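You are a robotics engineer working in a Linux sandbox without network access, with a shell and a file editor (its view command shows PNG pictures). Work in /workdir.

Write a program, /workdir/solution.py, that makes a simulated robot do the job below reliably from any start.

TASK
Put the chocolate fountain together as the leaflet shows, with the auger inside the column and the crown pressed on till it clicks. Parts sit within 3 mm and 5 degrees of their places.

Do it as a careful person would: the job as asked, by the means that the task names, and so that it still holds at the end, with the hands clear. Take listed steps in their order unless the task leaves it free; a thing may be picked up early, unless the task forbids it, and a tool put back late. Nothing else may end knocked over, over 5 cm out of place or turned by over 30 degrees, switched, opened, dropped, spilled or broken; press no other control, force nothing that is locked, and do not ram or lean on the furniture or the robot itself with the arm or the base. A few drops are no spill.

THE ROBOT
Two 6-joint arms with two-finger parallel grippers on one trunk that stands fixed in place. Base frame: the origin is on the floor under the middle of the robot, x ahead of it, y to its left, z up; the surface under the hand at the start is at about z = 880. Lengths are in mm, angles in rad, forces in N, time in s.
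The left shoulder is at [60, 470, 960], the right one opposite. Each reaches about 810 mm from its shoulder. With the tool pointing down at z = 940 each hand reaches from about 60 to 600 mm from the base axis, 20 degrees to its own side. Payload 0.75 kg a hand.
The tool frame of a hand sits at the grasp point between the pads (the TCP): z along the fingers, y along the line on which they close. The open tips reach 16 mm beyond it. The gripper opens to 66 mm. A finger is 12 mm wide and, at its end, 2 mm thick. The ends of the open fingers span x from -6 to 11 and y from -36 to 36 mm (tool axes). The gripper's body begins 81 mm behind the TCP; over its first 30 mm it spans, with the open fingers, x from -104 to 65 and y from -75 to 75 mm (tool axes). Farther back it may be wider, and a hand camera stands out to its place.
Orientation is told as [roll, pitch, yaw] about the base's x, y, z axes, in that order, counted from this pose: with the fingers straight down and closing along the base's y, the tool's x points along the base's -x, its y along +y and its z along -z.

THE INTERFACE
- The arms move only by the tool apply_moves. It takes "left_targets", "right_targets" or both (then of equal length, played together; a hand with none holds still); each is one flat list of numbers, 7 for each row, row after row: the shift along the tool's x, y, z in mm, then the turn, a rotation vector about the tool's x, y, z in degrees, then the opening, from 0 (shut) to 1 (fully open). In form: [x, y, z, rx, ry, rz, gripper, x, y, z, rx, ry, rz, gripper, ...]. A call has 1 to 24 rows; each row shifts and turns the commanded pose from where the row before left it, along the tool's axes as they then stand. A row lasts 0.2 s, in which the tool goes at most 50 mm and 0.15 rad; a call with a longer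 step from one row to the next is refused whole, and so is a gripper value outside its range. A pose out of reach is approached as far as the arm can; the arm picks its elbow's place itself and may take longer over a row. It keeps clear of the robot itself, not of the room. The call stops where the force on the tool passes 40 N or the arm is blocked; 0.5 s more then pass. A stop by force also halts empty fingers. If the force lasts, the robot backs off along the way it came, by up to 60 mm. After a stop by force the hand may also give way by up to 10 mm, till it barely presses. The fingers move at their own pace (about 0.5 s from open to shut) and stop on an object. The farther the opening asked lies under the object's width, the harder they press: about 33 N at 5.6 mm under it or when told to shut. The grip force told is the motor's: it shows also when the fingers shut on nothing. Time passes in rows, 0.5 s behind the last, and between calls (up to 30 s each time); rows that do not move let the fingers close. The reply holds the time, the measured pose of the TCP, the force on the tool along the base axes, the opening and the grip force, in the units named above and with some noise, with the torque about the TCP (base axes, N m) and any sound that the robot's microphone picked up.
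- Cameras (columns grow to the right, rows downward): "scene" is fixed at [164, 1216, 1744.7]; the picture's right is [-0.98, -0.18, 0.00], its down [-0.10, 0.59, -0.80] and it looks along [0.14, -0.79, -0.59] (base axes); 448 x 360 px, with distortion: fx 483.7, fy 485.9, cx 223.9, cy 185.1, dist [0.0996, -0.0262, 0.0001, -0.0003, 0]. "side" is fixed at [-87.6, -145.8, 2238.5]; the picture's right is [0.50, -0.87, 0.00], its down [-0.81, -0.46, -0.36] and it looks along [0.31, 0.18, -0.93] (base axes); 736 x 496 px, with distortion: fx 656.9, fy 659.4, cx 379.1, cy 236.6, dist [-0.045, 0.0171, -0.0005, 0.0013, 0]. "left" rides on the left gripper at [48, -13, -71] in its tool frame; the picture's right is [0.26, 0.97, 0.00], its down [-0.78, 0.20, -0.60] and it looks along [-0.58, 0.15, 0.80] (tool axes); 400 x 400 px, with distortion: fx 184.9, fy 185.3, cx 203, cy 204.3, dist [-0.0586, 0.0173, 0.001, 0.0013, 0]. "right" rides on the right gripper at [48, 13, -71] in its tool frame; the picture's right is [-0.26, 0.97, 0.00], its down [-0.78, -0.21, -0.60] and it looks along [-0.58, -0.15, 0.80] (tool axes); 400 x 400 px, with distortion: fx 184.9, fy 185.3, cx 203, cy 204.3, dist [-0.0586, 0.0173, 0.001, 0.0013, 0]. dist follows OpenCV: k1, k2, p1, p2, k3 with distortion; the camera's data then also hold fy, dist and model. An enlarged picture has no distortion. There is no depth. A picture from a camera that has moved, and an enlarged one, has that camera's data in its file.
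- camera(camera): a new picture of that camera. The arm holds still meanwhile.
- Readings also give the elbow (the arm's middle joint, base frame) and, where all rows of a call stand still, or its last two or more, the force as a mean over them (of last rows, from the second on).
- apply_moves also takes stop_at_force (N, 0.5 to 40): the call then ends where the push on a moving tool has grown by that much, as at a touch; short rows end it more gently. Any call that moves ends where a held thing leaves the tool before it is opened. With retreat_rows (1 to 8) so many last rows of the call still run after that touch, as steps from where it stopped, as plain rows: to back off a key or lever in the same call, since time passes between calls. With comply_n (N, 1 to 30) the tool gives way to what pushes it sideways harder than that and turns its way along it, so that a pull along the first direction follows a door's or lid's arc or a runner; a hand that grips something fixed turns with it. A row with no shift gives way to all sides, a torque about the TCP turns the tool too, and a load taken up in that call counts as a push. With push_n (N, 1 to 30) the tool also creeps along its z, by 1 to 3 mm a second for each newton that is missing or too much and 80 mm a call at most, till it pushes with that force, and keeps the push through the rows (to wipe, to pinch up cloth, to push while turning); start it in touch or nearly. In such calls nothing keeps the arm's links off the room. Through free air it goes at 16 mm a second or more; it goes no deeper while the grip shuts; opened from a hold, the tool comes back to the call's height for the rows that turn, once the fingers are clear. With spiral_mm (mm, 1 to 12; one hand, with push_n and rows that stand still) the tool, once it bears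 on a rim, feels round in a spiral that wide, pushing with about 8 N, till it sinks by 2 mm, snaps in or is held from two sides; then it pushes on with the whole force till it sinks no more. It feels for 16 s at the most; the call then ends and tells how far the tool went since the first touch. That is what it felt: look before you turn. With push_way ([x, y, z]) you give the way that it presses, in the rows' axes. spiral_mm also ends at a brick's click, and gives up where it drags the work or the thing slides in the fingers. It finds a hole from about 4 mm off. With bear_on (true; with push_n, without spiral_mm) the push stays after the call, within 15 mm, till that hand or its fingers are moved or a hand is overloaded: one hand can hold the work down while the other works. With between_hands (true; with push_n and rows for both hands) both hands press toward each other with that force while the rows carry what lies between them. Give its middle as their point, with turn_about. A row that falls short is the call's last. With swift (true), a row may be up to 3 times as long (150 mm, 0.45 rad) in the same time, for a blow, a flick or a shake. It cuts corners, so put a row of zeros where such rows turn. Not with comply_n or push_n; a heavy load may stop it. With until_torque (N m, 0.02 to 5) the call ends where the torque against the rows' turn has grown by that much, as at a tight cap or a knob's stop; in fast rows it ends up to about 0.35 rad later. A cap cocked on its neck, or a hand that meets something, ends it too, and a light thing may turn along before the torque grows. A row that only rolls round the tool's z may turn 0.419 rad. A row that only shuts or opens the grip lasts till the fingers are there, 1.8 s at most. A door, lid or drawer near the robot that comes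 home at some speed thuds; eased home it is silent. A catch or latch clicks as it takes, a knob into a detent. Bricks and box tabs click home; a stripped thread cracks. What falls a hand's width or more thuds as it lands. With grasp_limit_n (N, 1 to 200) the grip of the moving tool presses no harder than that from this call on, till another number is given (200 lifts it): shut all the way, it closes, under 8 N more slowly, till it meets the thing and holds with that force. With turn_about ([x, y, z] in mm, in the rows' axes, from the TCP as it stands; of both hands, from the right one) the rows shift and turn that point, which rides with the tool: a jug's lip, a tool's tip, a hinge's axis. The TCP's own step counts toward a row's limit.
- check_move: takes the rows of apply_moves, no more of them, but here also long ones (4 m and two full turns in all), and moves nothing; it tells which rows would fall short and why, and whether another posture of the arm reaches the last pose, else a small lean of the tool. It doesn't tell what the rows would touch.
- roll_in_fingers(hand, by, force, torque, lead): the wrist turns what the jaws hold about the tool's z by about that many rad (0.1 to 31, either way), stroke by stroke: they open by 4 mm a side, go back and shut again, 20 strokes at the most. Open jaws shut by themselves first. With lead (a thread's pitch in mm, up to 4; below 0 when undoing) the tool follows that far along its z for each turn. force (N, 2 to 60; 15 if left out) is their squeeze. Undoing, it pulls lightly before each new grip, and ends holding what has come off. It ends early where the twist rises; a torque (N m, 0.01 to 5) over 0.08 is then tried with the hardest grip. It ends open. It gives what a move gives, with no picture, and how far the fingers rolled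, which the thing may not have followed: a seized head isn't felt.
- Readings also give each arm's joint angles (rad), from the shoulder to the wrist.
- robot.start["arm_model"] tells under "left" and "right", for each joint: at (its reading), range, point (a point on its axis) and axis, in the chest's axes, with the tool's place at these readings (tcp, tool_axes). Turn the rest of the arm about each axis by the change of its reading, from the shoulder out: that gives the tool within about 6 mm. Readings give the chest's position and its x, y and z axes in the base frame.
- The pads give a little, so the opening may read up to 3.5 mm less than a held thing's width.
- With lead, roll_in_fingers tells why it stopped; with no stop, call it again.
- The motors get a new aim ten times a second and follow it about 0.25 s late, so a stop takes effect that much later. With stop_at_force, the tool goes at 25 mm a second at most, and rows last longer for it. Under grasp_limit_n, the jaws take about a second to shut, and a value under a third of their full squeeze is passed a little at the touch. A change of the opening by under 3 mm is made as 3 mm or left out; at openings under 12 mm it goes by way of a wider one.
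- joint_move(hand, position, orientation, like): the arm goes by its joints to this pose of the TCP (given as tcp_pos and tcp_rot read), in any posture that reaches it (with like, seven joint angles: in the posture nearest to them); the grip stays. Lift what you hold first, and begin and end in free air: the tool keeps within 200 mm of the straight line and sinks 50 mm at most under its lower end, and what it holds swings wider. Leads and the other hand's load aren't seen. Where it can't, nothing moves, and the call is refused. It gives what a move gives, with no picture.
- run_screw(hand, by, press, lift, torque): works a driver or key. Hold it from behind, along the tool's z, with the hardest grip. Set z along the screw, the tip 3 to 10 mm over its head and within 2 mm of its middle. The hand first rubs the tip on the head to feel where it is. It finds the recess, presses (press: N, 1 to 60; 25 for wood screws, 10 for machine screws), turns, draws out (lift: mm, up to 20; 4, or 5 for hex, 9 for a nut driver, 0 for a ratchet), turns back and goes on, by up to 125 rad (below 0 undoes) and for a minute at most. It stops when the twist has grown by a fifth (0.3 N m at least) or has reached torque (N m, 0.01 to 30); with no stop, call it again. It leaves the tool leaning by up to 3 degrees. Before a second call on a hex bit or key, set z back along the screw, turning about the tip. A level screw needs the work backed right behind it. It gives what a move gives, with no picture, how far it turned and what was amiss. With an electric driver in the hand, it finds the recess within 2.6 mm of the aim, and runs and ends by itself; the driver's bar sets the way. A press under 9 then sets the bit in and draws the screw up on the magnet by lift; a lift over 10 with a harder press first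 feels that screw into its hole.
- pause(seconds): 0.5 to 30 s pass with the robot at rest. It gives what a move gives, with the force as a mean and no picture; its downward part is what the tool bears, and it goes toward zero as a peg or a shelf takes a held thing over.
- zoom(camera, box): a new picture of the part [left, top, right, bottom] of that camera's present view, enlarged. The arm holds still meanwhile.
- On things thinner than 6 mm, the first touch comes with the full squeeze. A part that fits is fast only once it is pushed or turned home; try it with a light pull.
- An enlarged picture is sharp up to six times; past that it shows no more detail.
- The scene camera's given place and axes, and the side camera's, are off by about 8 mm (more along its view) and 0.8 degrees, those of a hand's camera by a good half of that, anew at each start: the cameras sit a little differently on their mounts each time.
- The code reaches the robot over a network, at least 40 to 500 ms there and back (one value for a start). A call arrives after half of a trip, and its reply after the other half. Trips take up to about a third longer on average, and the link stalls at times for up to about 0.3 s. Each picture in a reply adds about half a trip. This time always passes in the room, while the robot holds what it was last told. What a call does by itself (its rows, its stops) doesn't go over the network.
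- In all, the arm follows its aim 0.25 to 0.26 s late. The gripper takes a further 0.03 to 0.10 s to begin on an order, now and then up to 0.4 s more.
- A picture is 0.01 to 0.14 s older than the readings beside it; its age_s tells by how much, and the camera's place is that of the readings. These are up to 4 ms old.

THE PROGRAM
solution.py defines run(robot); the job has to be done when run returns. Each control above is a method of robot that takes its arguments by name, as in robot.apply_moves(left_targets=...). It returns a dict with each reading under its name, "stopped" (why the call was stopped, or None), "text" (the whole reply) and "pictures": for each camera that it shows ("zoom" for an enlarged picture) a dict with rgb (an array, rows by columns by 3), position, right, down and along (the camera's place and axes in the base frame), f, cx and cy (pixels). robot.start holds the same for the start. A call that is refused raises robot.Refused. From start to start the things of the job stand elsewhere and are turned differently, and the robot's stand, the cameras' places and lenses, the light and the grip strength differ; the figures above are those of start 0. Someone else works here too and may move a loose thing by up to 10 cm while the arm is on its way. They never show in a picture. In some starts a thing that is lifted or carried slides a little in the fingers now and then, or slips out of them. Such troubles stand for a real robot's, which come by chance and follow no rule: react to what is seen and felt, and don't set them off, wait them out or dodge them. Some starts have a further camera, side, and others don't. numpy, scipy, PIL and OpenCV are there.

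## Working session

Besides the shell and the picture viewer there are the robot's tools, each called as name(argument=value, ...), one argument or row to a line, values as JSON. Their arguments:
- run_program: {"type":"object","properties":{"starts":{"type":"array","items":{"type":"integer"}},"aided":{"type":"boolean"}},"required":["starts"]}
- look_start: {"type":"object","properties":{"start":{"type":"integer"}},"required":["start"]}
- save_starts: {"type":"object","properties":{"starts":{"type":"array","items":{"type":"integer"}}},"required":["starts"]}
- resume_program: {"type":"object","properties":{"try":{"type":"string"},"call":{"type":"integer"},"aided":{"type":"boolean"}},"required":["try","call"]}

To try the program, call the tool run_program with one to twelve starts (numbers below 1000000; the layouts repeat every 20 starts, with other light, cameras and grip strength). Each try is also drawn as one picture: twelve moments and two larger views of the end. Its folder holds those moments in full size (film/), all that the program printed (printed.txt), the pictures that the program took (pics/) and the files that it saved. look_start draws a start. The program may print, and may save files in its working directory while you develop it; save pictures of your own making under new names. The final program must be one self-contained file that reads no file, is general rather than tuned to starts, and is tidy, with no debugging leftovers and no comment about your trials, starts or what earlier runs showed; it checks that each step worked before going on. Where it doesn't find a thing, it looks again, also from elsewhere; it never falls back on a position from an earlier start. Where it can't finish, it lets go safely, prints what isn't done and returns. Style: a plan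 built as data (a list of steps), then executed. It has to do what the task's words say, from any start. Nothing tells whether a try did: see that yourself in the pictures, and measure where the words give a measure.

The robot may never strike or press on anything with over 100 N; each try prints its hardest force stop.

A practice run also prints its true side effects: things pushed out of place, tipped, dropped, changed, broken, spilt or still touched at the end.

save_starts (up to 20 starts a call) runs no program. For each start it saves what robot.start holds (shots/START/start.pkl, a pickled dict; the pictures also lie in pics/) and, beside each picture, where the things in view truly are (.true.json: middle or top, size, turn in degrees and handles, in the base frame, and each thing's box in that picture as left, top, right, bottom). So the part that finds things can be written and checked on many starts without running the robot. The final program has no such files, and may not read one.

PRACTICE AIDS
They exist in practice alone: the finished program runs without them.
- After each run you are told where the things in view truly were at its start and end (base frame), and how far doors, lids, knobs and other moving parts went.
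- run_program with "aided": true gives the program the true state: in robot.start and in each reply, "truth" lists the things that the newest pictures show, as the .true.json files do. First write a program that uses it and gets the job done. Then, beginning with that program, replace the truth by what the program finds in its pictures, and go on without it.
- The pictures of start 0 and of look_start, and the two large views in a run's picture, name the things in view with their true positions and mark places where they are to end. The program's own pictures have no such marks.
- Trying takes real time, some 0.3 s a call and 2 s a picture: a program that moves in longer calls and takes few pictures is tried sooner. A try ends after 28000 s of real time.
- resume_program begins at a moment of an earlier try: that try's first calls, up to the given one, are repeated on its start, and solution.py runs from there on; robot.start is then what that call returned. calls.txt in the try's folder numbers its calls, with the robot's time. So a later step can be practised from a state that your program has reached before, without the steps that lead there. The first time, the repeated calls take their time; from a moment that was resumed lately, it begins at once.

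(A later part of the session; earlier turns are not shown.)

View /workdir/dev/scene0.png

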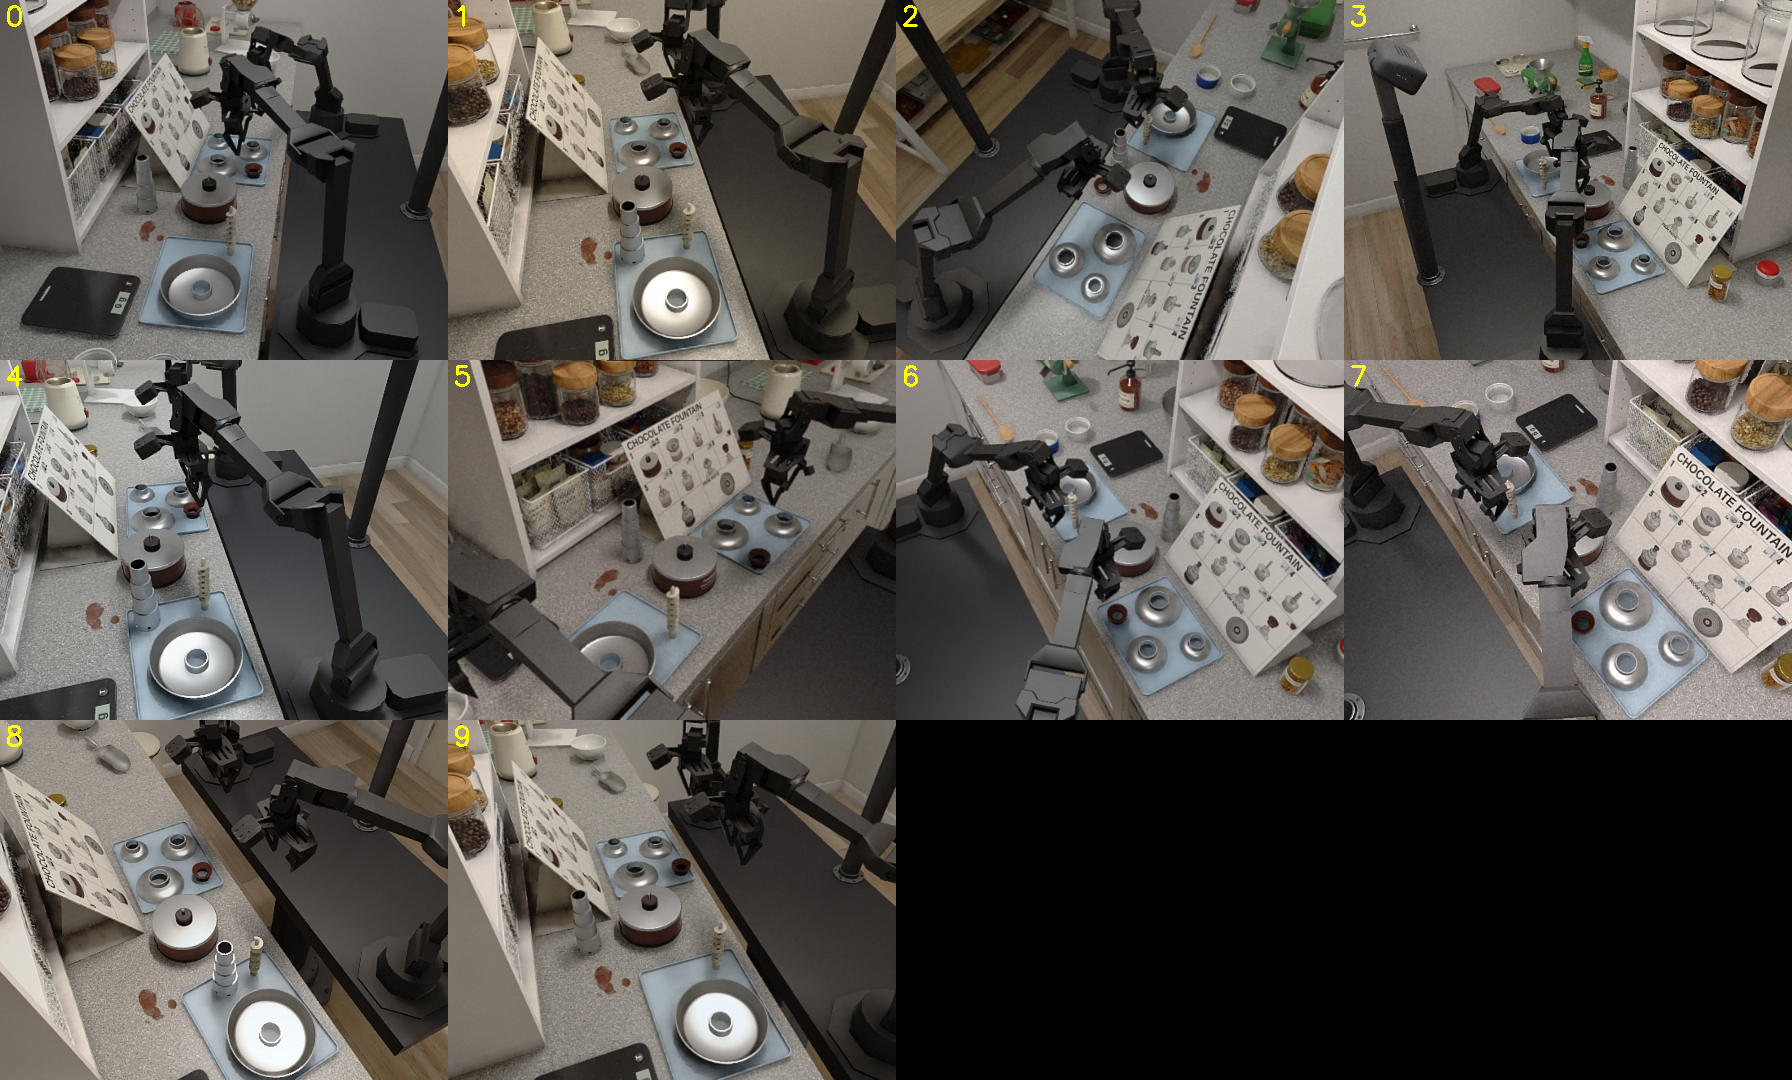

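View /workdir/dev/scene1.png

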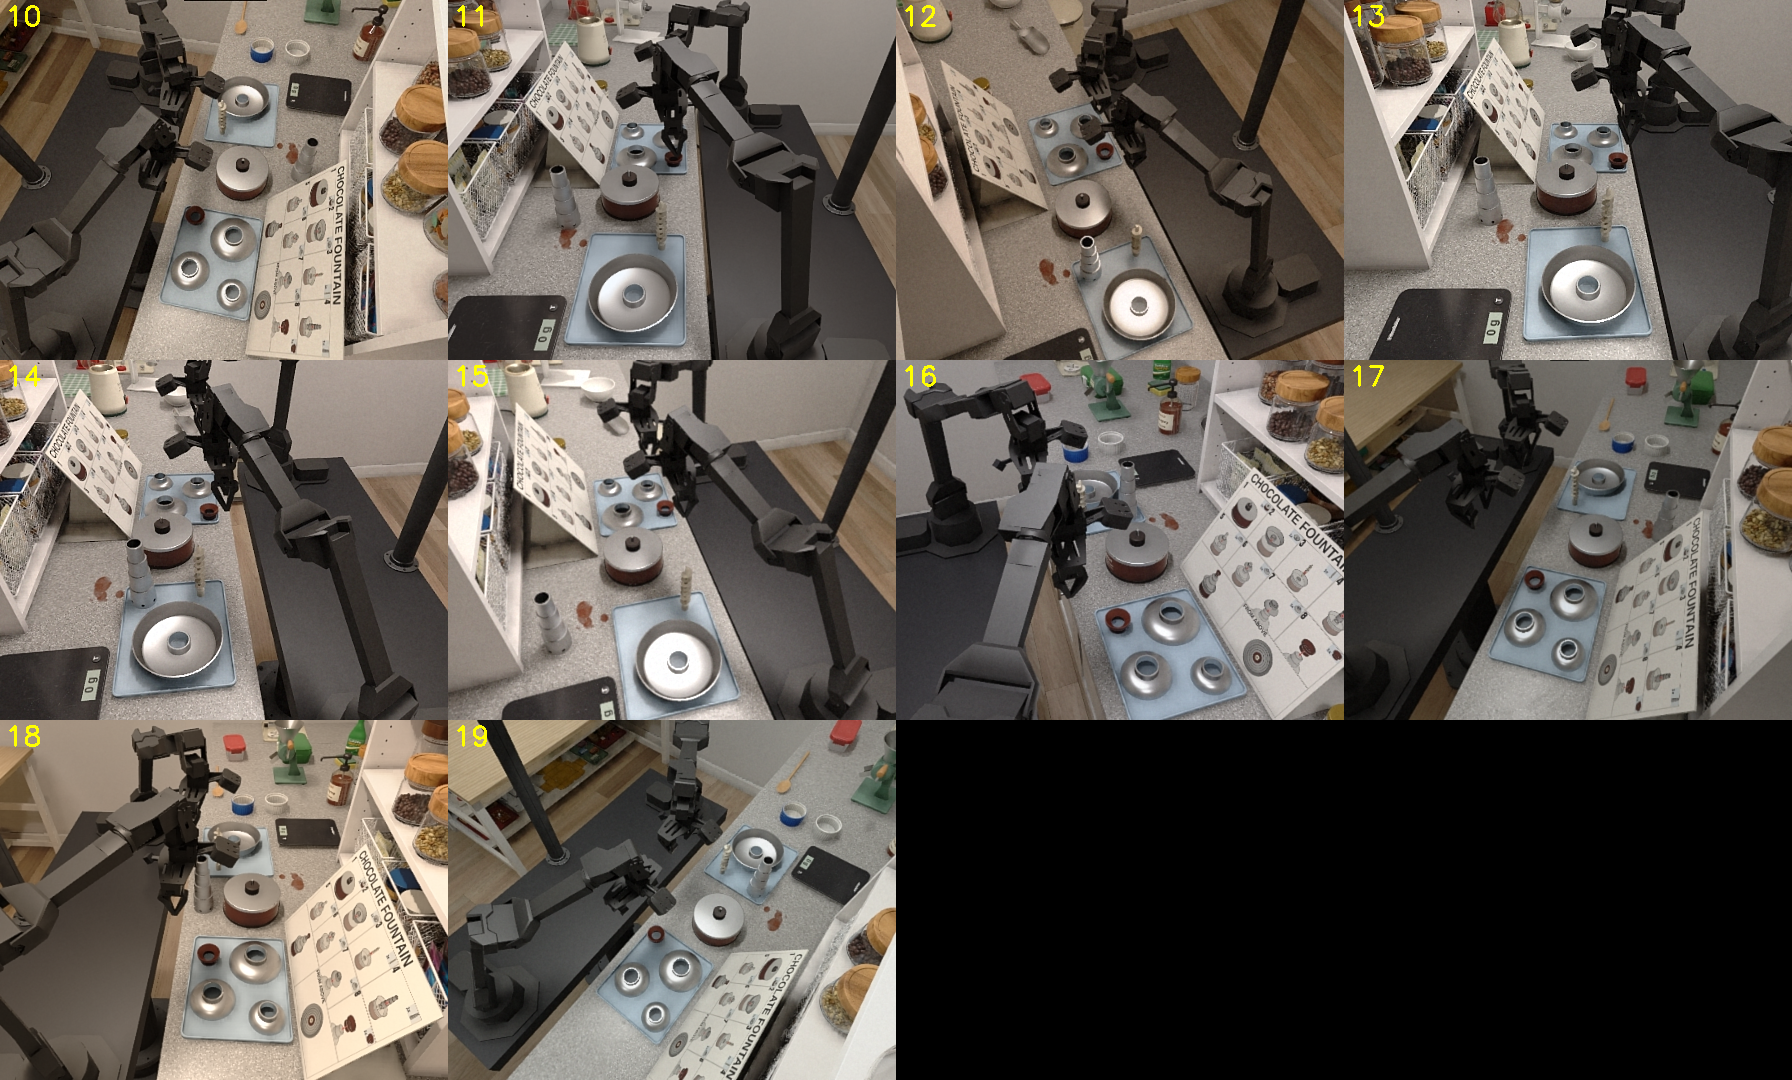

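```bash
cd /workdir; python3 -c "
import json
for s in range(20):
    seen={}
    for c in ['scene','side','left','right']:
        d=json.load(open(f'shots/{s}/pics/000_{c}.true.json'))
        for t in d['things']:
            seen[(t['name'],tuple(t['centre']))]=t
    out=[]
    for (n,c),t in seen.items():
        if 'fountain' in n or 'tray' in n or 'leaflet' in n:
            out.append('%s %d,%d,%d y%d'%(n.replace('fountain','').strip(),*c,t['yaw']) + (' '+str([int(x) for x in t['size']]) if s in (0,1) else ''))
    print(s,' | '.join(out))
"
```

```text
0 base 390,150,936 y-90 [160, 160, 112] | basin 345,473,903 y-87 [183, 183, 36] | auger 299,331,961 y-87 [26, 26, 152] | column 564,185,966 y108 [58, 58, 172] | large  tier 402,-51,903 y-90 [132, 132, 36] | medium  tier 304,-160,902 y-90 [106, 106, 34] | small  tier 426,-199,901 y-90 [82, 82, 32] | crown 285,-30,899 y-90 [56, 56, 28] | blue tray 360,-115,886 y-90 [280, 235, 12] | leaflet 578,-115,1013 y-90 [420, 193, 265] | blue tray 355,433,891 y-87 [280, 235, 22]
1 base 390,100,936 y-90 [160, 160, 112] | basin 355,400,903 y-90 [183, 183, 36] | auger 303,260,961 y-90 [26, 26, 152] | column 435,263,971 y-90 [58, 58, 172] | large  tier 377,-103,903 y-88 [132, 132, 36] | medium  tier 282,-215,902 y-88 [106, 106, 34] | small  tier 405,-250,901 y-88 [82, 82, 32] | crown 260,-85,899 y-88 [56, 56, 28] | blue tray 337,-168,886 y-88 [280, 235, 12] | blue tray 363,360,891 y-90 [280, 235, 22] | leaflet 578,-165,1013 y-90 [420, 193, 265]
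2 base 390,100,936 y-90 | basin 323,414,903 y-85 | auger 294,271,961 y-91 | column 255,154,966 y-19 | large  tier 381,-104,903 y-90 | medium  tier 283,-213,902 y-90 | small  tier 395,-241,901 y6 | crown 252,43,894 y1 | blue tray 339,-168,886 y-90 | blue tray 356,370,891 y-91 | leaflet 578,-165,1013 y-90
3 base 390,50,936 y-90 | basin 342,361,903 y-94 | auger 281,225,961 y-94 | column 598,110,966 y35 | large  tier 393,-144,903 y-91 | medium  tier 293,-251,902 y-91 | small  tier 414,-292,901 y-91 | crown 277,-120,899 y-91 | blue tray 350,-207,886 y-91 | blue tray 347,321,891 y-94 | leaflet 578,-215,1013 y-90
4 base 390,50,936 y-90 | basin 334,358,903 y-87 | auger 291,215,961 y-87 | column 422,226,971 y-87 | large  tier 378,-151,903 y-91 | medium  tier 278,-258,902 y-91 | small  tier 399,-300,901 y-91 | crown 257,-159,899 y-173 | blue tray 335,-214,886 y-91 | blue tray 345,318,891 y-87 | leaflet 578,-215,1013 y-90
5 base 440,-50,936 y-90 | basin 395,257,903 y-89 | auger 346,116,961 y-89 | column 592,-26,966 y50 | large  tier 448,-248,903 y-91 | medium  tier 343,-381,902 y-95 | small  tier 468,-397,901 y-91 | crown 318,-205,899 y-67 | blue tray 405,-311,886 y-91 | blue tray 404,217,891 y-89 | leaflet 628,-315,1013 y-90
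6 base 490,0,936 y-90 | basin 444,320,903 y-87 | auger 399,178,961 y-87 | column 641,12,966 y26 | large  tier 477,-191,903 y-91 | medium  tier 377,-299,902 y-91 | small  tier 499,-340,901 y-91 | crown 360,-169,899 y-91 | blue tray 434,-255,886 y-91 | blue tray 454,281,891 y-87 | leaflet 678,-265,1013 y-90
7 base 440,50,936 y-90 | basin 405,350,903 y-90 | auger 353,210,961 y-90 | column 579,92,966 y-154 | large  tier 442,-169,903 y-88 | medium  tier 347,-281,902 y-88 | small  tier 470,-317,901 y-88 | crown 325,-152,899 y-88 | blue tray 402,-235,886 y-88 | blue tray 413,310,891 y-90 | leaflet 628,-215,1013 y-90
8 base 490,150,936 y-90 | basin 437,464,903 y-86 | auger 394,321,961 y-86 | column 469,319,971 y-101 | large  tier 488,-28,903 y-92 | medium  tier 387,-134,902 y-92 | small  tier 507,-177,901 y-92 | crown 371,-4,899 y-92 | blue tray 444,-91,886 y-92 | blue tray 447,424,891 y-86 | leaflet 678,-115,1013 y-90
9 base 440,50,936 y-90 | basin 388,370,903 y-90 | auger 336,230,961 y-90 | column 601,69,966 y21 | large  tier 427,-145,903 y-88 | medium  tier 332,-257,902 y-88 | small  tier 455,-293,901 y-88 | crown 294,-126,899 y-88 | blue tray 387,-210,886 y-88 | blue tray 396,330,891 y-90 | leaflet 628,-215,1013 y-90
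10 base 440,100,936 y-90 | basin 389,405,903 y-86 | auger 346,262,961 y-86 | column 618,151,966 y-46 | large  tier 452,-101,903 y-90 | medium  tier 354,-210,902 y-90 | small  tier 476,-249,901 y-90 | crown 333,-60,899 y-149 | blue tray 410,-165,886 y-90 | blue tray 400,366,891 y-86 | leaflet 628,-165,1013 y-90
11 base 390,50,936 y-90 | basin 353,355,903 y-91 | auger 300,216,961 y-91 | column 542,128,966 y-111 | large  tier 392,-144,903 y-89 | medium  tier 295,-254,902 y-89 | small  tier 418,-292,901 y-89 | crown 275,-125,899 y-89 | blue tray 351,-209,886 y-89 | blue tray 361,315,891 y-91 | leaflet 578,-215,1013 y-90
12 base 390,100,936 y-90 | basin 350,409,903 y-89 | auger 300,268,961 y-89 | column 432,273,971 y-89 | large  tier 375,-104,903 y-90 | medium  tier 276,-212,902 y-90 | small  tier 398,-252,901 y-90 | crown 258,-82,899 y-90 | blue tray 332,-167,886 y-90 | leaflet 578,-165,1013 y-90 | blue tray 358,369,891 y-89
13 base 390,50,936 y-90 | basin 341,351,903 y-86 | auger 298,208,961 y-86 | column 577,133,966 y51 | large  tier 378,-134,903 y-90 | medium  tier 280,-243,902 y-90 | small  tier 402,-282,901 y-90 | crown 244,-94,899 y-165 | blue tray 336,-198,886 y-90 | blue tray 352,312,891 y-86 | leaflet 578,-215,1013 y-90
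14 base 440,-50,936 y-90 | basin 402,263,903 y-89 | auger 351,123,961 y-89 | column 483,127,971 y-89 | large  tier 442,-231,903 y-91 | medium  tier 341,-338,902 y-91 | small  tier 462,-380,901 y-91 | crown 312,-190,899 y87 | blue tray 398,-294,886 y-91 | blue tray 410,223,891 y-89 | leaflet 631,-313,1013 y-90
15 base 390,0,936 y-90 | basin 352,313,903 y-92 | auger 296,175,961 y-92 | column 601,191,966 y172 | large  tier 388,-200,903 y-92 | medium  tier 287,-306,902 y-92 | small  tier 407,-349,901 y-92 | crown 254,-190,899 y-75 | blue tray 344,-263,886 y-92 | leaflet 578,-265,1013 y-90 | blue tray 359,273,891 y-92
16 base 490,150,936 y-90 | basin 447,470,903 y-90 | auger 396,329,961 y-90 | column 528,333,971 y-90 | large  tier 498,-53,903 y-91 | medium  tier 398,-160,902 y-91 | small  tier 519,-201,901 y-91 | crown 381,-30,899 y-91 | blue tray 455,-116,886 y-91 | leaflet 681,-113,1013 y-90 | blue tray 455,430,891 y-90
17 base 490,50,936 y-90 | basin 429,365,903 y-89 | auger 378,224,961 y-89 | column 676,155,966 y25 | large  tier 481,-144,903 y-89 | medium  tier 386,-255,902 y-89 | small  tier 509,-291,901 y-89 | crown 363,-126,899 y-89 | blue tray 440,-209,886 y-89 | blue tray 437,325,891 y-89
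18 base 440,0,936 y-90 | basin 387,319,903 y-88 | auger 340,177,961 y-88 | column 304,5,966 y-104 | large  tier 447,-193,903 y-91 | medium  tier 347,-300,902 y-91 | small  tier 468,-341,901 y-91 | crown 331,-188,899 y-112 | blue tray 404,-256,886 y-91 | blue tray 396,279,891 y-88 | leaflet 628,-265,1013 y-90
19 base 440,100,936 y-90 | basin 398,424,903 y-91 | auger 345,284,961 y-91 | column 477,286,971 y-91 | large  tier 438,-95,903 y-91 | medium  tier 339,-203,902 y-91 | small  tier 460,-243,901 y-91 | crown 312,-54,899 y-34 | blue tray 395,-158,886 y-91 | blue tray 406,384,891 y-91 | leaflet 628,-165,1013 y-90
```

```bash
cd /workdir; cat > solution.py <<'EOF'
import numpy as np, cv2
def run(robot):
    s = robot.start
    print([k for k in s])
    def z(cam, box, name):
        r = robot.zoom(camera=cam, box=[int(b) for b in box])
        p = r['pictures']
        for k, v in p.items():
            print(name, k, {a: (b if a != 'rgb' else b.shape) for a, b in v.items()}, r.get('clock'))
            cv2.imwrite(name + '.png', v['rgb'][:, :, ::-1])
    z('side', [416, 80, 670, 300], 'leaf')
    z('side', [420, 90, 560, 200], 'leaf_a')
    z('side', [530, 130, 670, 240], 'leaf_b')
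    z('side', [420, 160, 560, 270], 'leaf_c')
    z('side', [510, 190, 650, 300], 'leaf_d')
    z('right', [110, 190, 390, 390], 'leaf_r')
    z('right', [240, 280, 370, 380], 'leaf_r1')
    z('right', [120, 280, 250, 380], 'leaf_r2')
    z('right', [130, 205, 230, 305], 'leaf_r3')
    z('right', [220, 205, 320, 305], 'leaf_r4')
    z('scene', [170, 160, 250, 230], 'base')
    z('scene', [150, 240, 250, 330], 'basin')
    z('scene', [200, 195, 270, 265], 'auger')
    z('scene', [110, 150, 180, 220], 'column')
    z('scene', [190, 125, 275, 190], 'tiers')
    z('right', [195, 65, 265, 135], 'crown')
    z('right', [185, 125, 275, 215], 'large')
EOF
```

```text
(no output)
```

run_program(
  starts=[0],
  aided=true,
)

```text
start 0: the program ran to its end; ended at 7 s after 17 calls; force stops 0; side effects: none; picture: runs/003_start0/film.png
truly, at the start (base frame, mm): fountain base middle [390.0, 150.0, 936.0], turned -90.0 degrees; fountain basin middle [345.0, 473.0, 903.0], turned -87.0 degrees; fountain auger middle [299.0, 331.0, 961.0], turned -87.0 degrees; fountain column middle [564.0, 185.0, 966.0], turned 108.0 degrees; large fountain tier middle [402.0, -51.0, 903.0], turned -90.0 degrees; medium fountain tier middle [304.0, -160.0, 902.0], turned -90.0 degrees; small fountain tier middle [426.0, -199.0, 901.0], turned -90.0 degrees; fountain crown middle [285.0, -30.0, 899.0], turned -90.0 degrees; blue tray middle [360.0, -115.0, 886.0], turned -90.0 degrees; leaflet middle [578.0, -115.0, 1013.0], turned -90.0 degrees; blue tray middle [355.0, 433.0, 891.0], turned -87.0 degrees; kitchen scale tare button middle [514.0, 485.0, 899.0], slid to -0.0 (shut 0.0, open 2.0); chocolate chip jar middle [727.0, 129.0, 1236.0], turned -90.0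 degrees; jar lid middle [550.0, -380.0, 972.0], turned -80.0 degrees; cracker bag middle [727.0, 202.0, 994.0], turned -90.0 degrees
truly, at the end (base frame, mm): fountain base middle [390.0, 150.0, 936.0], turned -90.0 degrees; fountain basin middle [345.0, 473.0, 903.0], turned -87.0 degrees; fountain auger middle [299.0, 331.0, 961.0], turned -87.0 degrees; fountain column middle [564.0, 185.0, 966.0], turned 108.0 degrees; large fountain tier middle [402.0, -51.0, 903.0], turned -90.0 degrees; medium fountain tier middle [304.0, -160.0, 902.0], turned -90.0 degrees; small fountain tier middle [426.0, -199.0, 901.0], turned -90.0 degrees; fountain crown middle [285.0, -30.0, 899.0], turned -90.0 degrees; blue tray middle [360.0, -115.0, 886.0], turned -90.0 degrees; leaflet middle [578.0, -115.0, 1013.0], turned -90.0 degrees; blue tray middle [355.0, 433.0, 891.0], turned -87.0 degrees; kitchen scale tare button middle [514.0, 485.0, 899.0], slid to -0.0 (shut 0.0, open 2.0); chocolate chip jar middle [727.0, 129.0, 1236.0], turned -90.0 degrees; jar lid middle [550.0, -380.0, 972.0], turned -80.0 degrees; cracker bag middle [727.0, 202.0, 994.0], turned -90.0 degrees
truly, parts that move: kitchen scale tare button slides from 0 (shut) to 2 (open) mm: -0 at the start, -0 to -0 on the way, -0 at the end
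.0, 'age_s': 0.024, 'rgb': (400, 400, 3)} None
leaf_r3 zoom {'position': array([ 235.7,  -43.9, 1192.9]), 'right': array([ 0.2502,  0.968 , -0.0206]), 'down': array([ 0.7828, -0.1897,  0.5927]), 'along': array([ 0.5699, -0.1645, -0.8051]), 'f': 723.3, 'cx': 292.8, 'cy': -2.7, 'age_s': 0.048, 'rgb': (400, 400, 3)} None
leaf_r4 zoom {'position': array([ 235.7,  -43.9, 1192.9]), 'right': array([ 0.2502,  0.968 , -0.0206]), 'down': array([ 0.7828, -0.1897,  0.5927]), 'along': array([ 0.5699, -0.1645, -0.8051]), 'f': 714.1, 'cx': -65.7, 'cy': -1.3, 'age_s': 0.036, 'rgb': (400, 400, 3)} None
base zoom {'position': array([ 164. , 1216. , 1744.7]), 'right': array([-0.9843, -0.1762,  0.    ]), 'down': array([-0.1048,  0.5855, -0.8038]), 'along': array([ 0.1417, -0.7913, -0.5948]), 'f': 2489.3, 'cx': 295.4, 'cy': 128.6, 'age_s': 0.077, 'rgb': (358, 448, 3)} None
basin zoom {'position': array([ 164. , 1216. , 1744.7]), 'right': array([-0.9843, -0.1762,  0.    ]), 'down': array([-0.1048,  0.5855, -0.8038]), 'along': array([ 0.1417, -0.7913, -0.5948]), 'f': 1958.3, 'cx': 320.2, 'cy': -220.5, 'age_s': 0.107, 'rgb': (358, 448, 3)} None
auger zoom {'position': array([ 164. , 1216. , 1744.7]), 'right': array([-0.9843, -0.1762,  0.    ]), 'down': array([-0.1048,  0.5855, -0.8038]), 'along': array([ 0.1417, -0.7913, -0.5948]), 'f': 2495.1, 'cx': 166.5, 'cy': -50.7, 'age_s': 0.098, 'rgb': (358, 448, 3)} None
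column zoom {'position': array([ 164. , 1216. , 1744.7]), 'right': array([-0.9843, -0.1762,  0.    ]), 'down': array([-0.1048,  0.5855, -0.8038]), 'along': array([ 0.1417, -0.7913, -0.5948]), 'f': 2492.2, 'cx': 628.6, 'cy': 179.7, 'age_s': 0.063, 'rgb': (358, 448, 3)} None
tiers zoom {'position': array([ 164. , 1216. , 1744.7]), 'right': array([-0.9843, -0.1762,  0.    ]), 'down': array([-0.1048,  0.5855, -0.8038]), 'along': array([ 0.1417, -0.7913, -0.5948]), 'f': 2549.1, 'cx': 178.7, 'cy': 323.7, 'age_s': 0.11, 'rgb': (358, 448, 3)} None
crown zoom {'position': array([ 235.7,  -43.9, 1192.8]), 'right': array([ 0.2502,  0.968 , -0.0208]), 'down': array([ 0.7828, -0.1896,  0.5928]), 'along': array([ 0.5699, -0.1646, -0.8051]), 'f': 995.9, 'cx': 50.1, 'cy': 775.9, 'age_s': 0.034, 'rgb': (400, 400, 3)} None
large zoom {'position': array([ 235.7,  -43.9, 1192.8]), 'right': array([ 0.2502,  0.968 , -0.0208]), 'down': array([ 0.7828, -0.1895,  0.5928]), 'along': array([ 0.5699, -0.1646, -0.8051]), 'f': 808.3, 'cx': 79.8, 'cy': 352.6, 'age_s': 0.045, 'rgb': (400, 400, 3)} None
```

```bash
cd /workdir; ls runs/003_start0 runs/003_start0/*/ | head -80; cat > dev/mont.py <<'EOF'
import sys, cv2, numpy as np
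def mont(files, out, cols=3, w=None, label=True):
    ims=[]
    for f in files:
        a=cv2.imread(f) if isinstance(f,str) else f.copy()
        if w: a=cv2.resize(a,(w,int(a.shape[0]*w/a.shape[1])),interpolation=cv2.INTER_CUBIC if w>a.shape[1] else cv2.INTER_AREA)
        if label and isinstance(f,str): cv2.putText(a,f.split('/')[-1][:-4],(3,14),0,0.5,(0,255,255),1)
        ims.append(a)
    H=max(a.shape[0] for a in ims); W=max(a.shape[1] for a in ims)
    rows=(len(ims)+cols-1)//cols
    o=np.zeros((rows*H,cols*W,3),np.uint8)
    for i,a in enumerate(ims):
        o[i//cols*H:i//cols*H+a.shape[0], i%cols*W:i%cols*W+a.shape[1]]=a
    cv2.imwrite(out,o)
if __name__=='__main__':
    mont(sys.argv[4:], sys.argv[1], int(sys.argv[2]), int(sys.argv[3]) or None)
EOF
cd runs/003_start0; python3 ../../dev/mont.py ../../dev/m.png 2 0 leaf_a.png leaf_b.png leaf_c.png leaf_d.png; python3 ../../dev/mont.py ../../dev/m2.png 4 0 base.png basin.png auger.png column.png tiers.png crown.png large.png leaf_r.png
```

```text
runs/003_start0:
auger.png
base.png
basin.png
calls.txt
column.png
crown.png
film
film.png
large.png
leaf.png
leaf_a.png
leaf_b.png
leaf_c.png
leaf_d.png
leaf_r.png
leaf_r1.png
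leaf_r2.png
leaf_r3.png
leaf_r4.png
pics
printed.txt
solution.py
tiers.png

runs/003_start0/film/:
00_0s.png
01_0s.png
02_0s.png
03_5s.png
04_5s.png
05_5s.png
06_5s.png
07_5s.png
08_5s.png
09_7s.png
10_7s.png
11_7s.png

runs/003_start0/pics/:
000_left.json
000_left.png
000_right.json
000_right.png
000_scene.json
000_scene.png
000_side.json
000_side.png
001_zoom.json
001_zoom.png
002_zoom.json
002_zoom.png
003_zoom.json
003_zoom.png
004_zoom.json
004_zoom.png
005_zoom.json
005_zoom.png
006_zoom.json
006_zoom.png
007_zoom.json
007_zoom.png
008_zoom.json
008_zoom.png
009_zoom.json
009_zoom.png
010_zoom.json
010_zoom.png
011_zoom.json
011_zoom.png
012_zoom.json
012_zoom.png
013_zoom.json
013_zoom.png
015_zoom.json
015_zoom.png
016_zoom.json
016_zoom.png
017_zoom.json
017_zoom.png
```

View /workdir/dev/m.png

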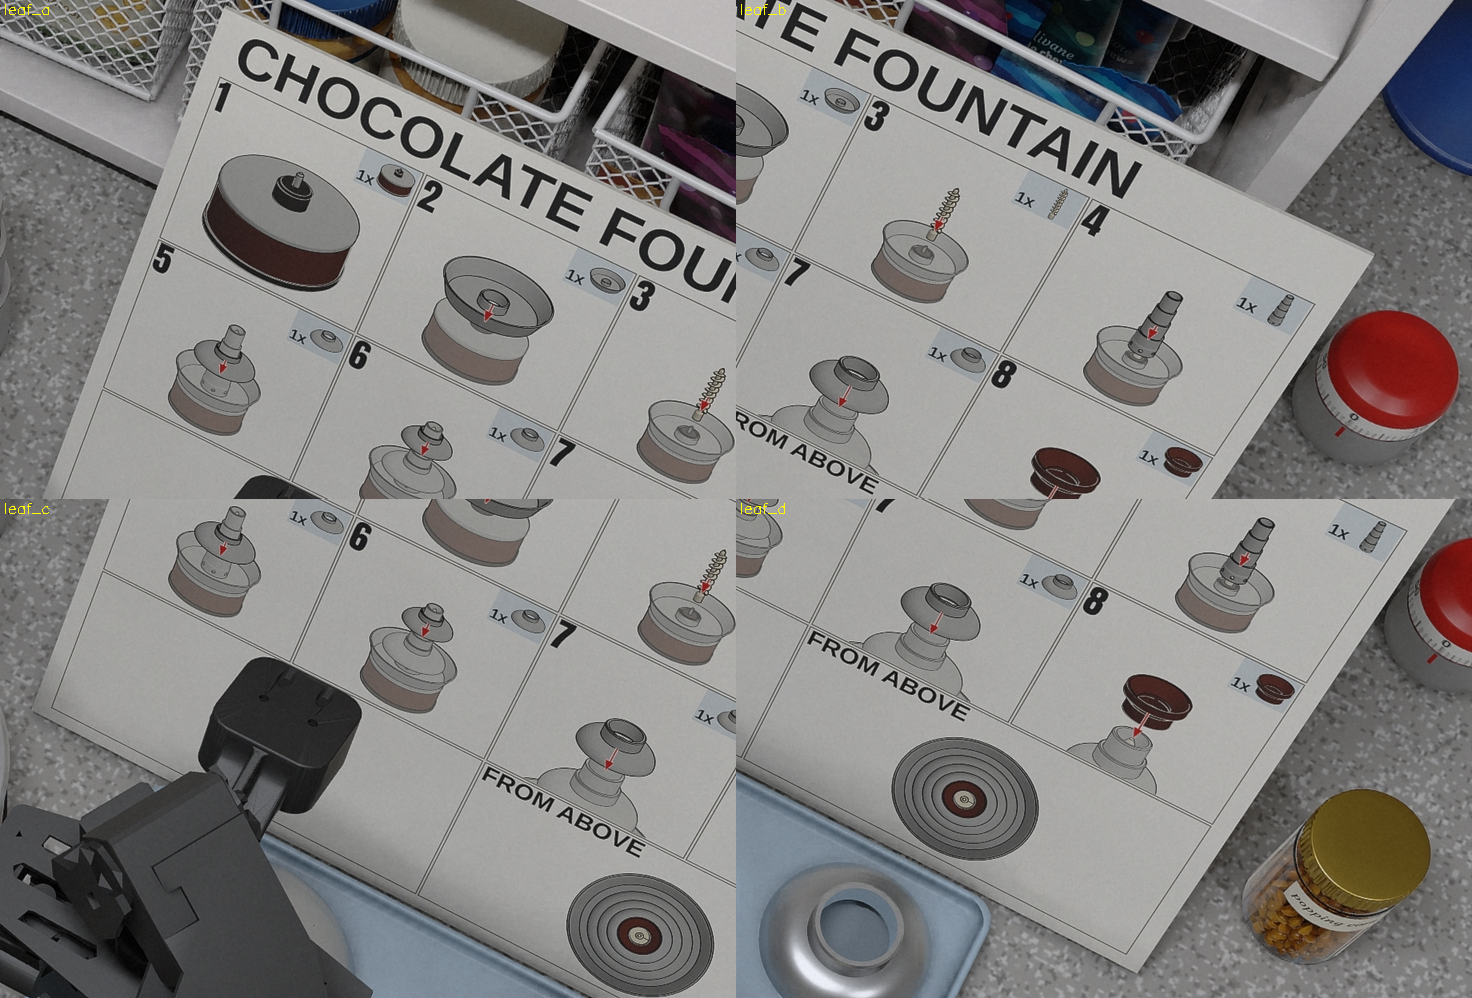

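View /workdir/dev/m2.png

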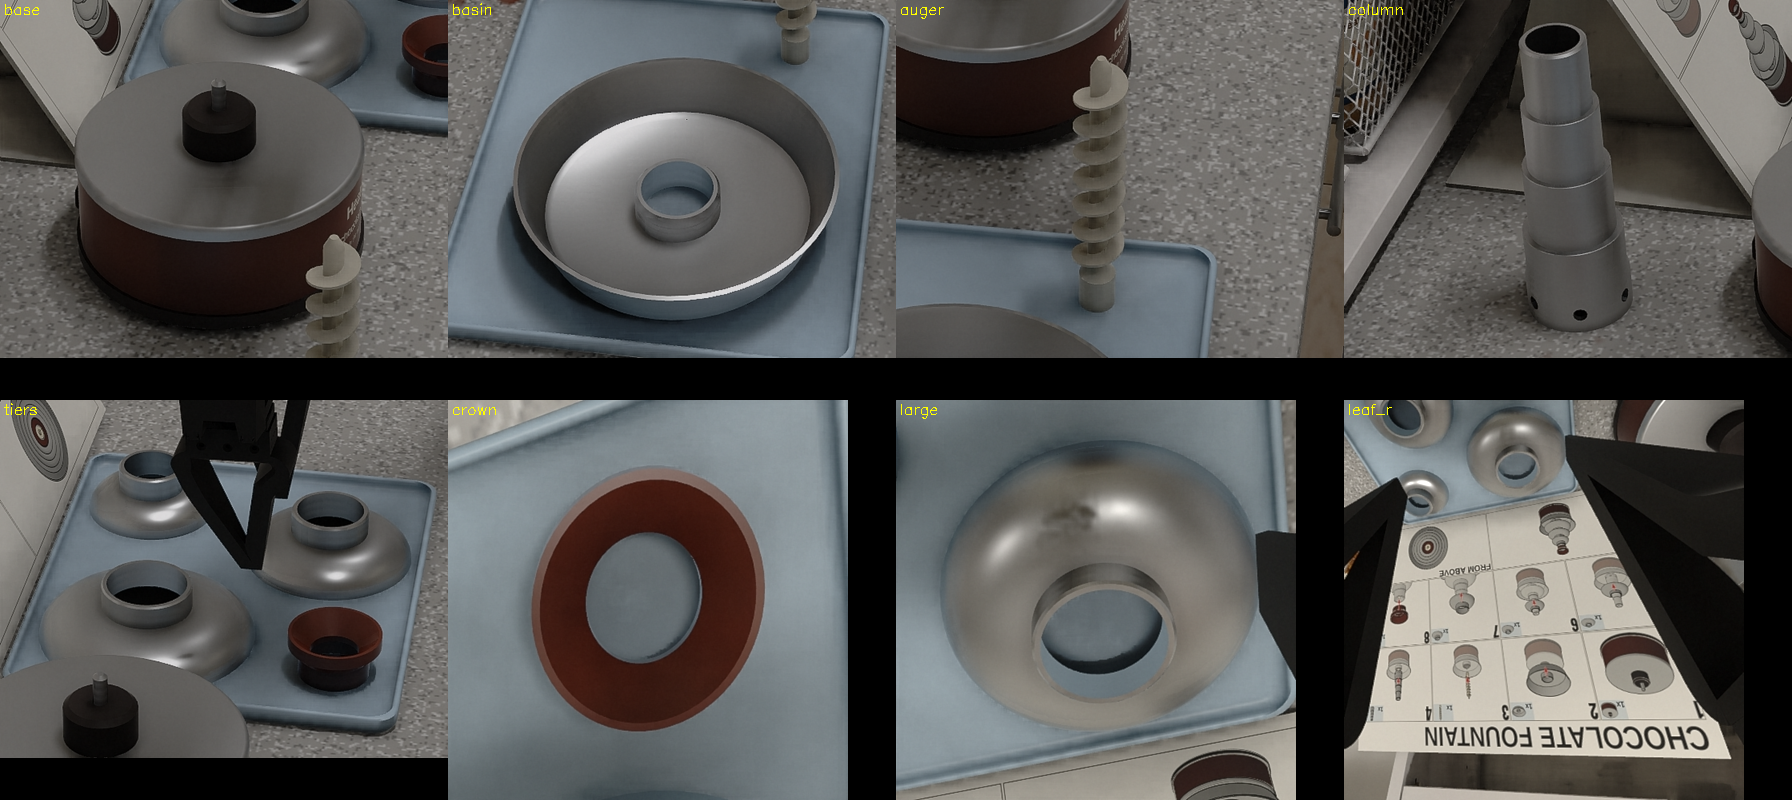

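```bash
cd /workdir; cat runs/003_start0/calls.txt | head; python3 - <<'EOF'
import json,pickle,numpy as np
sizes={}
for s in range(20):
    for c in ['scene','side','left','right']:
        d=json.load(open(f'shots/{s}/pics/000_{c}.true.json'))
        for t in d['things']:
            if 'size' in t: sizes.setdefault(t['name'],set()).add(tuple(t['size']))
    d=pickle.load(open(f'shots/{s}/start.pkl','rb'))
    P=d['pictures']
    print(s,'scene',P['scene']['position'],P['scene']['f'],'side',P['side']['position'],'hand f',P['left']['f'],P['right']['f'],P['left']['cx'],P['left']['cy'], 'L',d['left_tcp_pos'],'R',d['right_tcp_pos'])
for k,v in sizes.items(): print(k,v)
EOF
```

```text
1 0.2 s zoom
2 0.6 s zoom
3 1.1 s zoom
4 1.6 s zoom
5 2.0 s zoom
6 2.4 s zoom
7 2.8 s zoom
8 3.2 s zoom
9 3.6 s zoom
10 4.0 s zoom
0 scene [ 164.  1216.  1744.7] 483.7 side [ -87.6 -145.8 2238.5] hand f 184.9 184.9 203.0 204.3 L [305.8, 180.3, 1123.0] R [283.0, -57.1, 1121.9]
1 scene [ 445.5  806.6 1636.8] 378.5 side [-605.8 -792.8 1371.9] hand f 184.9 184.9 203.0 204.3 L [264.5, 118.6, 1122.5] R [268.3, -108.8, 1122.2]
2 scene [ 545.  -379.9 1829.4] 326.3 side [-156.6 -104.1 2277.8] hand f 184.9 184.9 203.0 204.3 L [301.4, 186.4, 1123.2] R [278.6, -78.0, 1121.8]
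3 scene [ -248.8 -1204.9  1992.4] 483.7 side [ 531.  -138.3 1946.9] hand f 184.9 184.9 203.0 204.3 L [278.2, 78.6, 1121.9] R [270.4, -102.5, 1121.9]
4 scene [ 394.   824.  1578.2] 397.2 side [  -7.1 -142.6 1956.3] hand f 184.9 184.9 203.0 204.3 L [276.4, 88.4, 1122.6] R [255.6, -135.4, 1146.2]
5 scene [ -49.6  620.4 1691.9] 462.6 side [ 564.6   50.3 2021.8] hand f 184.9 184.9 203.0 204.3 L [396.3, 468.8, 1115.2] R [291.7, -200.3, 1123.2]
6 scene [  45.1 -739.8 2038.6] 483.7 side [ -94.6   49.3 2240.3] hand f 184.9 184.9 203.0 204.3 L [283.6, 60.2, 1121.1] R [295.0, -195.9, 1123.2]
7 scene [  94.5 -410.1 1822.9] 409.2 side [  56.2  202.3 1920.7] hand f 184.9 184.9 203.0 204.3 L [265.6, 117.8, 1122.4] R [267.9, -109.0, 1122.2]
8 scene [ 660.1  699.4 1775.6] 417.9 side [  28.9  263.  1948.7] hand f 184.9 184.9 203.0 204.3 L [279.8, 217.2, 1123.7] R [282.0, -65.0, 1122.0]
9 scene [ 624.   731.4 1632.8] 398.4 side [  17.2 -849.3 1901.2] hand f 184.9 184.9 203.0 204.3 L [262.9, 123.7, 1122.9] R [263.8, -119.3, 1122.6]
10 scene [ 488.2 -440.4 1803.7] 341.4 side [ -60.9    6.6 2255.1] hand f 184.9 184.9 203.0 204.3 L [264.7, 119.0, 1122.3] R [279.5, -72.6, 1121.6]
11 scene [ 275.3  804.5 1572.5] 371.0 side [  54.3 -130.9 1934.1] hand f 184.9 184.9 203.0 204.3 L [269.0, 109.0, 1121.9] R [267.3, -109.6, 1122.2]
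12 scene [ 555.2  812.7 2100.3] 483.7 side [-677.4 -859.7 2093.5] hand f 184.9 184.9 203.0 204.3 L [264.0, 120.0, 1121.9] R [275.1, -88.6, 1121.8]
13 scene [ 361.6  826.8 1526.6] 379.6 side [ -263.5 -1263.1  1896.9] hand f 184.9 184.9 203.0 204.3 L [263.8, 120.9, 1122.3] R [258.7, -128.3, 1122.8]
14 scene [ 353.1  735.6 1571.8] 388.3 side [ -149.  -1042.5  1744.2] hand f 184.9 184.9 203.0 204.3 L [284.1, 55.4, 1121.8] R [319.5, -270.1, 1123.7]
15 scene [ 475.3  683.8 1654.1] 374.6 side [ -46.7 -584.3 1654.3] hand f 184.9 184.9 203.0 204.3 L [284.1, 58.5, 1121.1] R [309.7, -171.0, 1122.9]
16 scene [ 215.4 -580.3 1641.9] 423.7 side [ 115.1   98.8 1980.7] hand f 184.9 184.9 203.0 204.3 L [255.7, 137.2, 1154.5] R [276.5, -83.0, 1121.9]
17 scene [ 609.2 -624.3 1665.2] 335.3 side [ -52.1 -794.  1890.2] hand f 184.9 184.9 203.0 204.3 L [270.3, 105.8, 1122.3] R [256.6, -134.0, 1122.4]
18 scene [ 382.1 -758.2 1625.3] 365.0 side [-148.9 -146.2 2275.9] hand f 184.9 184.9 203.0 204.3 L [281.9, 67.3, 1121.2] R [278.1, -219.1, 1123.8]
19 scene [ 607.1 -366.8 1837.2] 324.0 side [ -79.5   -3.9 2303.8] hand f 184.9 184.9 203.0 204.3 L [259.3, 130.4, 1122.4] R [277.5, -80.2, 1122.2]
fountain base {(160.0, 160.0, 112.0)}
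fountain basin {(183.0, 183.0, 36.0)}
fountain auger {(26.0, 26.0, 152.0)}
fountain column {(58.0, 58.0, 172.0)}
large fountain tier {(132.0, 132.0, 36.0)}
medium fountain tier {(106.0, 106.0, 34.0)}
small fountain tier {(82.0, 82.0, 32.0)}
fountain crown {(56.0, 56.0, 28.0)}
blue tray {(280.0, 235.0, 22.0), (280.0, 235.0, 12.0)}
leaflet {(420.0, 193.0, 265.0)}
chocolate chip jar {(94.0, 94.0, 91.0)}
jar lid {(55.0, 54.0, 13.0), (80.0, 78.0, 22.0)}
cracker bag {(93.0, 31.0, 132.0)}
ramekin {(90.0, 88.0, 46.0)}
wooden spoon {(299.0, 48.0, 16.0)}
kitchen scale {(170.0, 220.0, 18.0)}
chopped peanut jar {(94.0, 94.0, 90.0)}
wafer pack {(36.0, 24.0, 94.0)}
wooden jar lid {(96.0, 96.0, 41.0)}
```

```bash
cd /workdir; cat > dev/xlib.py <<'EOF'
import numpy as np, cv2, pickle, time, os
from scipy.spatial.transform import Rotation as Rot
R0 = np.diag([-1., 1., -1.])
np.set_printoptions(precision=2, suppress=True, linewidth=200)
def rot_of(rpy): return Rot.from_euler('xyz', rpy).as_matrix() @ R0
def rpy_of(R): return Rot.from_matrix(R @ R0).as_euler('xyz')
def tool(yaw, dip, roll=0):
    yaw, dip = np.radians(yaw), np.radians(dip)
    z = np.array([np.cos(dip)*np.cos(yaw), np.cos(dip)*np.sin(yaw), -np.sin(dip)])
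    y = np.array([-np.sin(yaw), np.cos(yaw), 0])
    return np.column_stack([np.cross(y, z), y, z]) @ Rot.from_euler('z', roll, degrees=True).as_matrix()
class X:
    def __init__(s, robot):
        s.r = robot; s.last = robot.start; s.grip = {'left': 1., 'right': 1.}; s.log = []; s.n = 0
        s.truth = robot.start.get('truth')
    def pose(s, h): return np.array(s.last[h+'_tcp_pos']), rot_of(s.last[h+'_tcp_rot'])
    def took(s, r):
        if 'left_tcp_pos' in r or 'right_tcp_pos' in r: s.last = {**s.last, **r}
        if r.get('truth'): s.truth = r['truth']
        s.log.append({k: v for k, v in r.items() if k != 'pictures'})
        return r
    def rows(s, h, p, R, step=40., turn=0.12, frm=None):
        p0, Ra = frm or s.pose(h)
        rv = Rot.from_matrix(Ra.T @ R).as_rotvec()
        n = int(max(1, np.ceil(np.linalg.norm(p-p0)/step), np.ceil(np.linalg.norm(rv)/turn)))
        out = []
        for i in range(n):
            Ri = Ra @ Rot.from_rotvec(rv*i/n).as_matrix()
            out.append(list(Ri.T @ (p-p0)/n) + list(np.degrees(rv/n)) + [s.grip[h]])
        return out
    def play(s, h, rows, **kw):
        for i in range(0, len(rows), 24):
            r = s.took(s.r.apply_moves(**{h+'_targets': [float(v) for row in rows[i:i+24] for v in row]}, **kw))
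            if r['stopped']: print('STOP', r['stopped']); break
        return r
    def go(s, h, p, R, it=1, **kw):
        p = np.array(p, float)
        for k in range(it):
            r = s.play(h, s.rows(h, p, R), **kw)
            q, Q = s.pose(h)
            print(h, 'go', p, 'err', q-p, np.degrees(Rot.from_matrix(Q @ R.T).as_rotvec()), 'F', r[h+'_contact_force'], 'pics', list(r.get('pictures', {})))
        return r
    def setgrip(s, h, g, **kw):
        s.grip[h] = g
        return s.play(h, [[0]*6+[g]]*3, **kw)
    def keep(s, name, pic):
        cv2.imwrite(name+'.png', pic['rgb'][:, :, ::-1])
        pickle.dump({**pic, 'state': {k: v for k, v in s.last.items() if k not in ('pictures', 'arm_model')}, 'truth': s.truth}, open(name+'.pkl', 'wb'))
        return pic
    def cam(s, c, name):
        return s.keep(name, list(s.took(s.r.camera(camera=c))['pictures'].values())[0])
    def zoom(s, c, box, name):
        return s.keep(name, s.took(s.r.zoom(camera=c, box=[int(round(b)) for b in box]))['pictures']['zoom'])
    def thing(s, name):
        T = s.truth
        T = T['things'] if isinstance(T, dict) else T
        return [t for t in T if name in t['name']][0]
    def done(s): pickle.dump(s.log, open('log.pkl', 'wb'))
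def proj(pic, P):
    P = np.atleast_2d(P) - pic['position']
    x, y, z = P @ pic['right'], P @ pic['down'], P @ pic['along']
    x, y = x/z, y/z
    if 'dist' in pic:
        k1, k2, p1, p2, k3 = pic['dist']; r2 = x*x+y*y; k = 1+k1*r2+k2*r2**2+k3*r2**3
        x, y = x*k+2*p1*x*y+p2*(r2+2*x*x), y*k+p1*(r2+2*y*y)+2*p2*x*y
    return np.column_stack([pic['f']*x+pic['cx'], pic.get('fy', pic['f'])*y+pic['cy']])
EOF
cat > dev/e1.py <<'EOF'
def run(robot):
    x = X(robot)
    print(os.getcwd(), os.path.exists('/workdir/dev/xlib.py'))
    print(repr(robot.start['truth'])[:500])
    t0=time.time()
    p,R = x.pose('left')
    r = x.play('left', [[0,0,0,0,0,0,1]])
    print(r['text']); print(list(r['pictures']), time.time()-t0)
    # small step response
    for d in [(2,0,0)]*5+[(-2,0,0)]*5+[(0,2,0)]*5+[(0,-2,0)]*5+[(0,0,2)]*5+[(0,0,-2)]*5:
        r = x.play('left', [list(d)+[0,0,0,1]])
        print(d, r['left_tcp_pos'], r['left_tcp_rot'], r['left_contact_force'], r['left_joint angles'], r['clock'], round(time.time()-t0,1))
    x.go('right', [250,-200,1150], tool(50,40), it=2)
    x.go('left', [270,290,1150], tool(-45,60), it=2)
    x.cam('left','l0'); x.cam('right','r0'); x.cam('scene','s0'); x.cam('side','d0')
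    print(time.time()-t0)
    x.done()
EOF
cat dev/xlib.py dev/e1.py > solution.py
```

```text
(no output)
```

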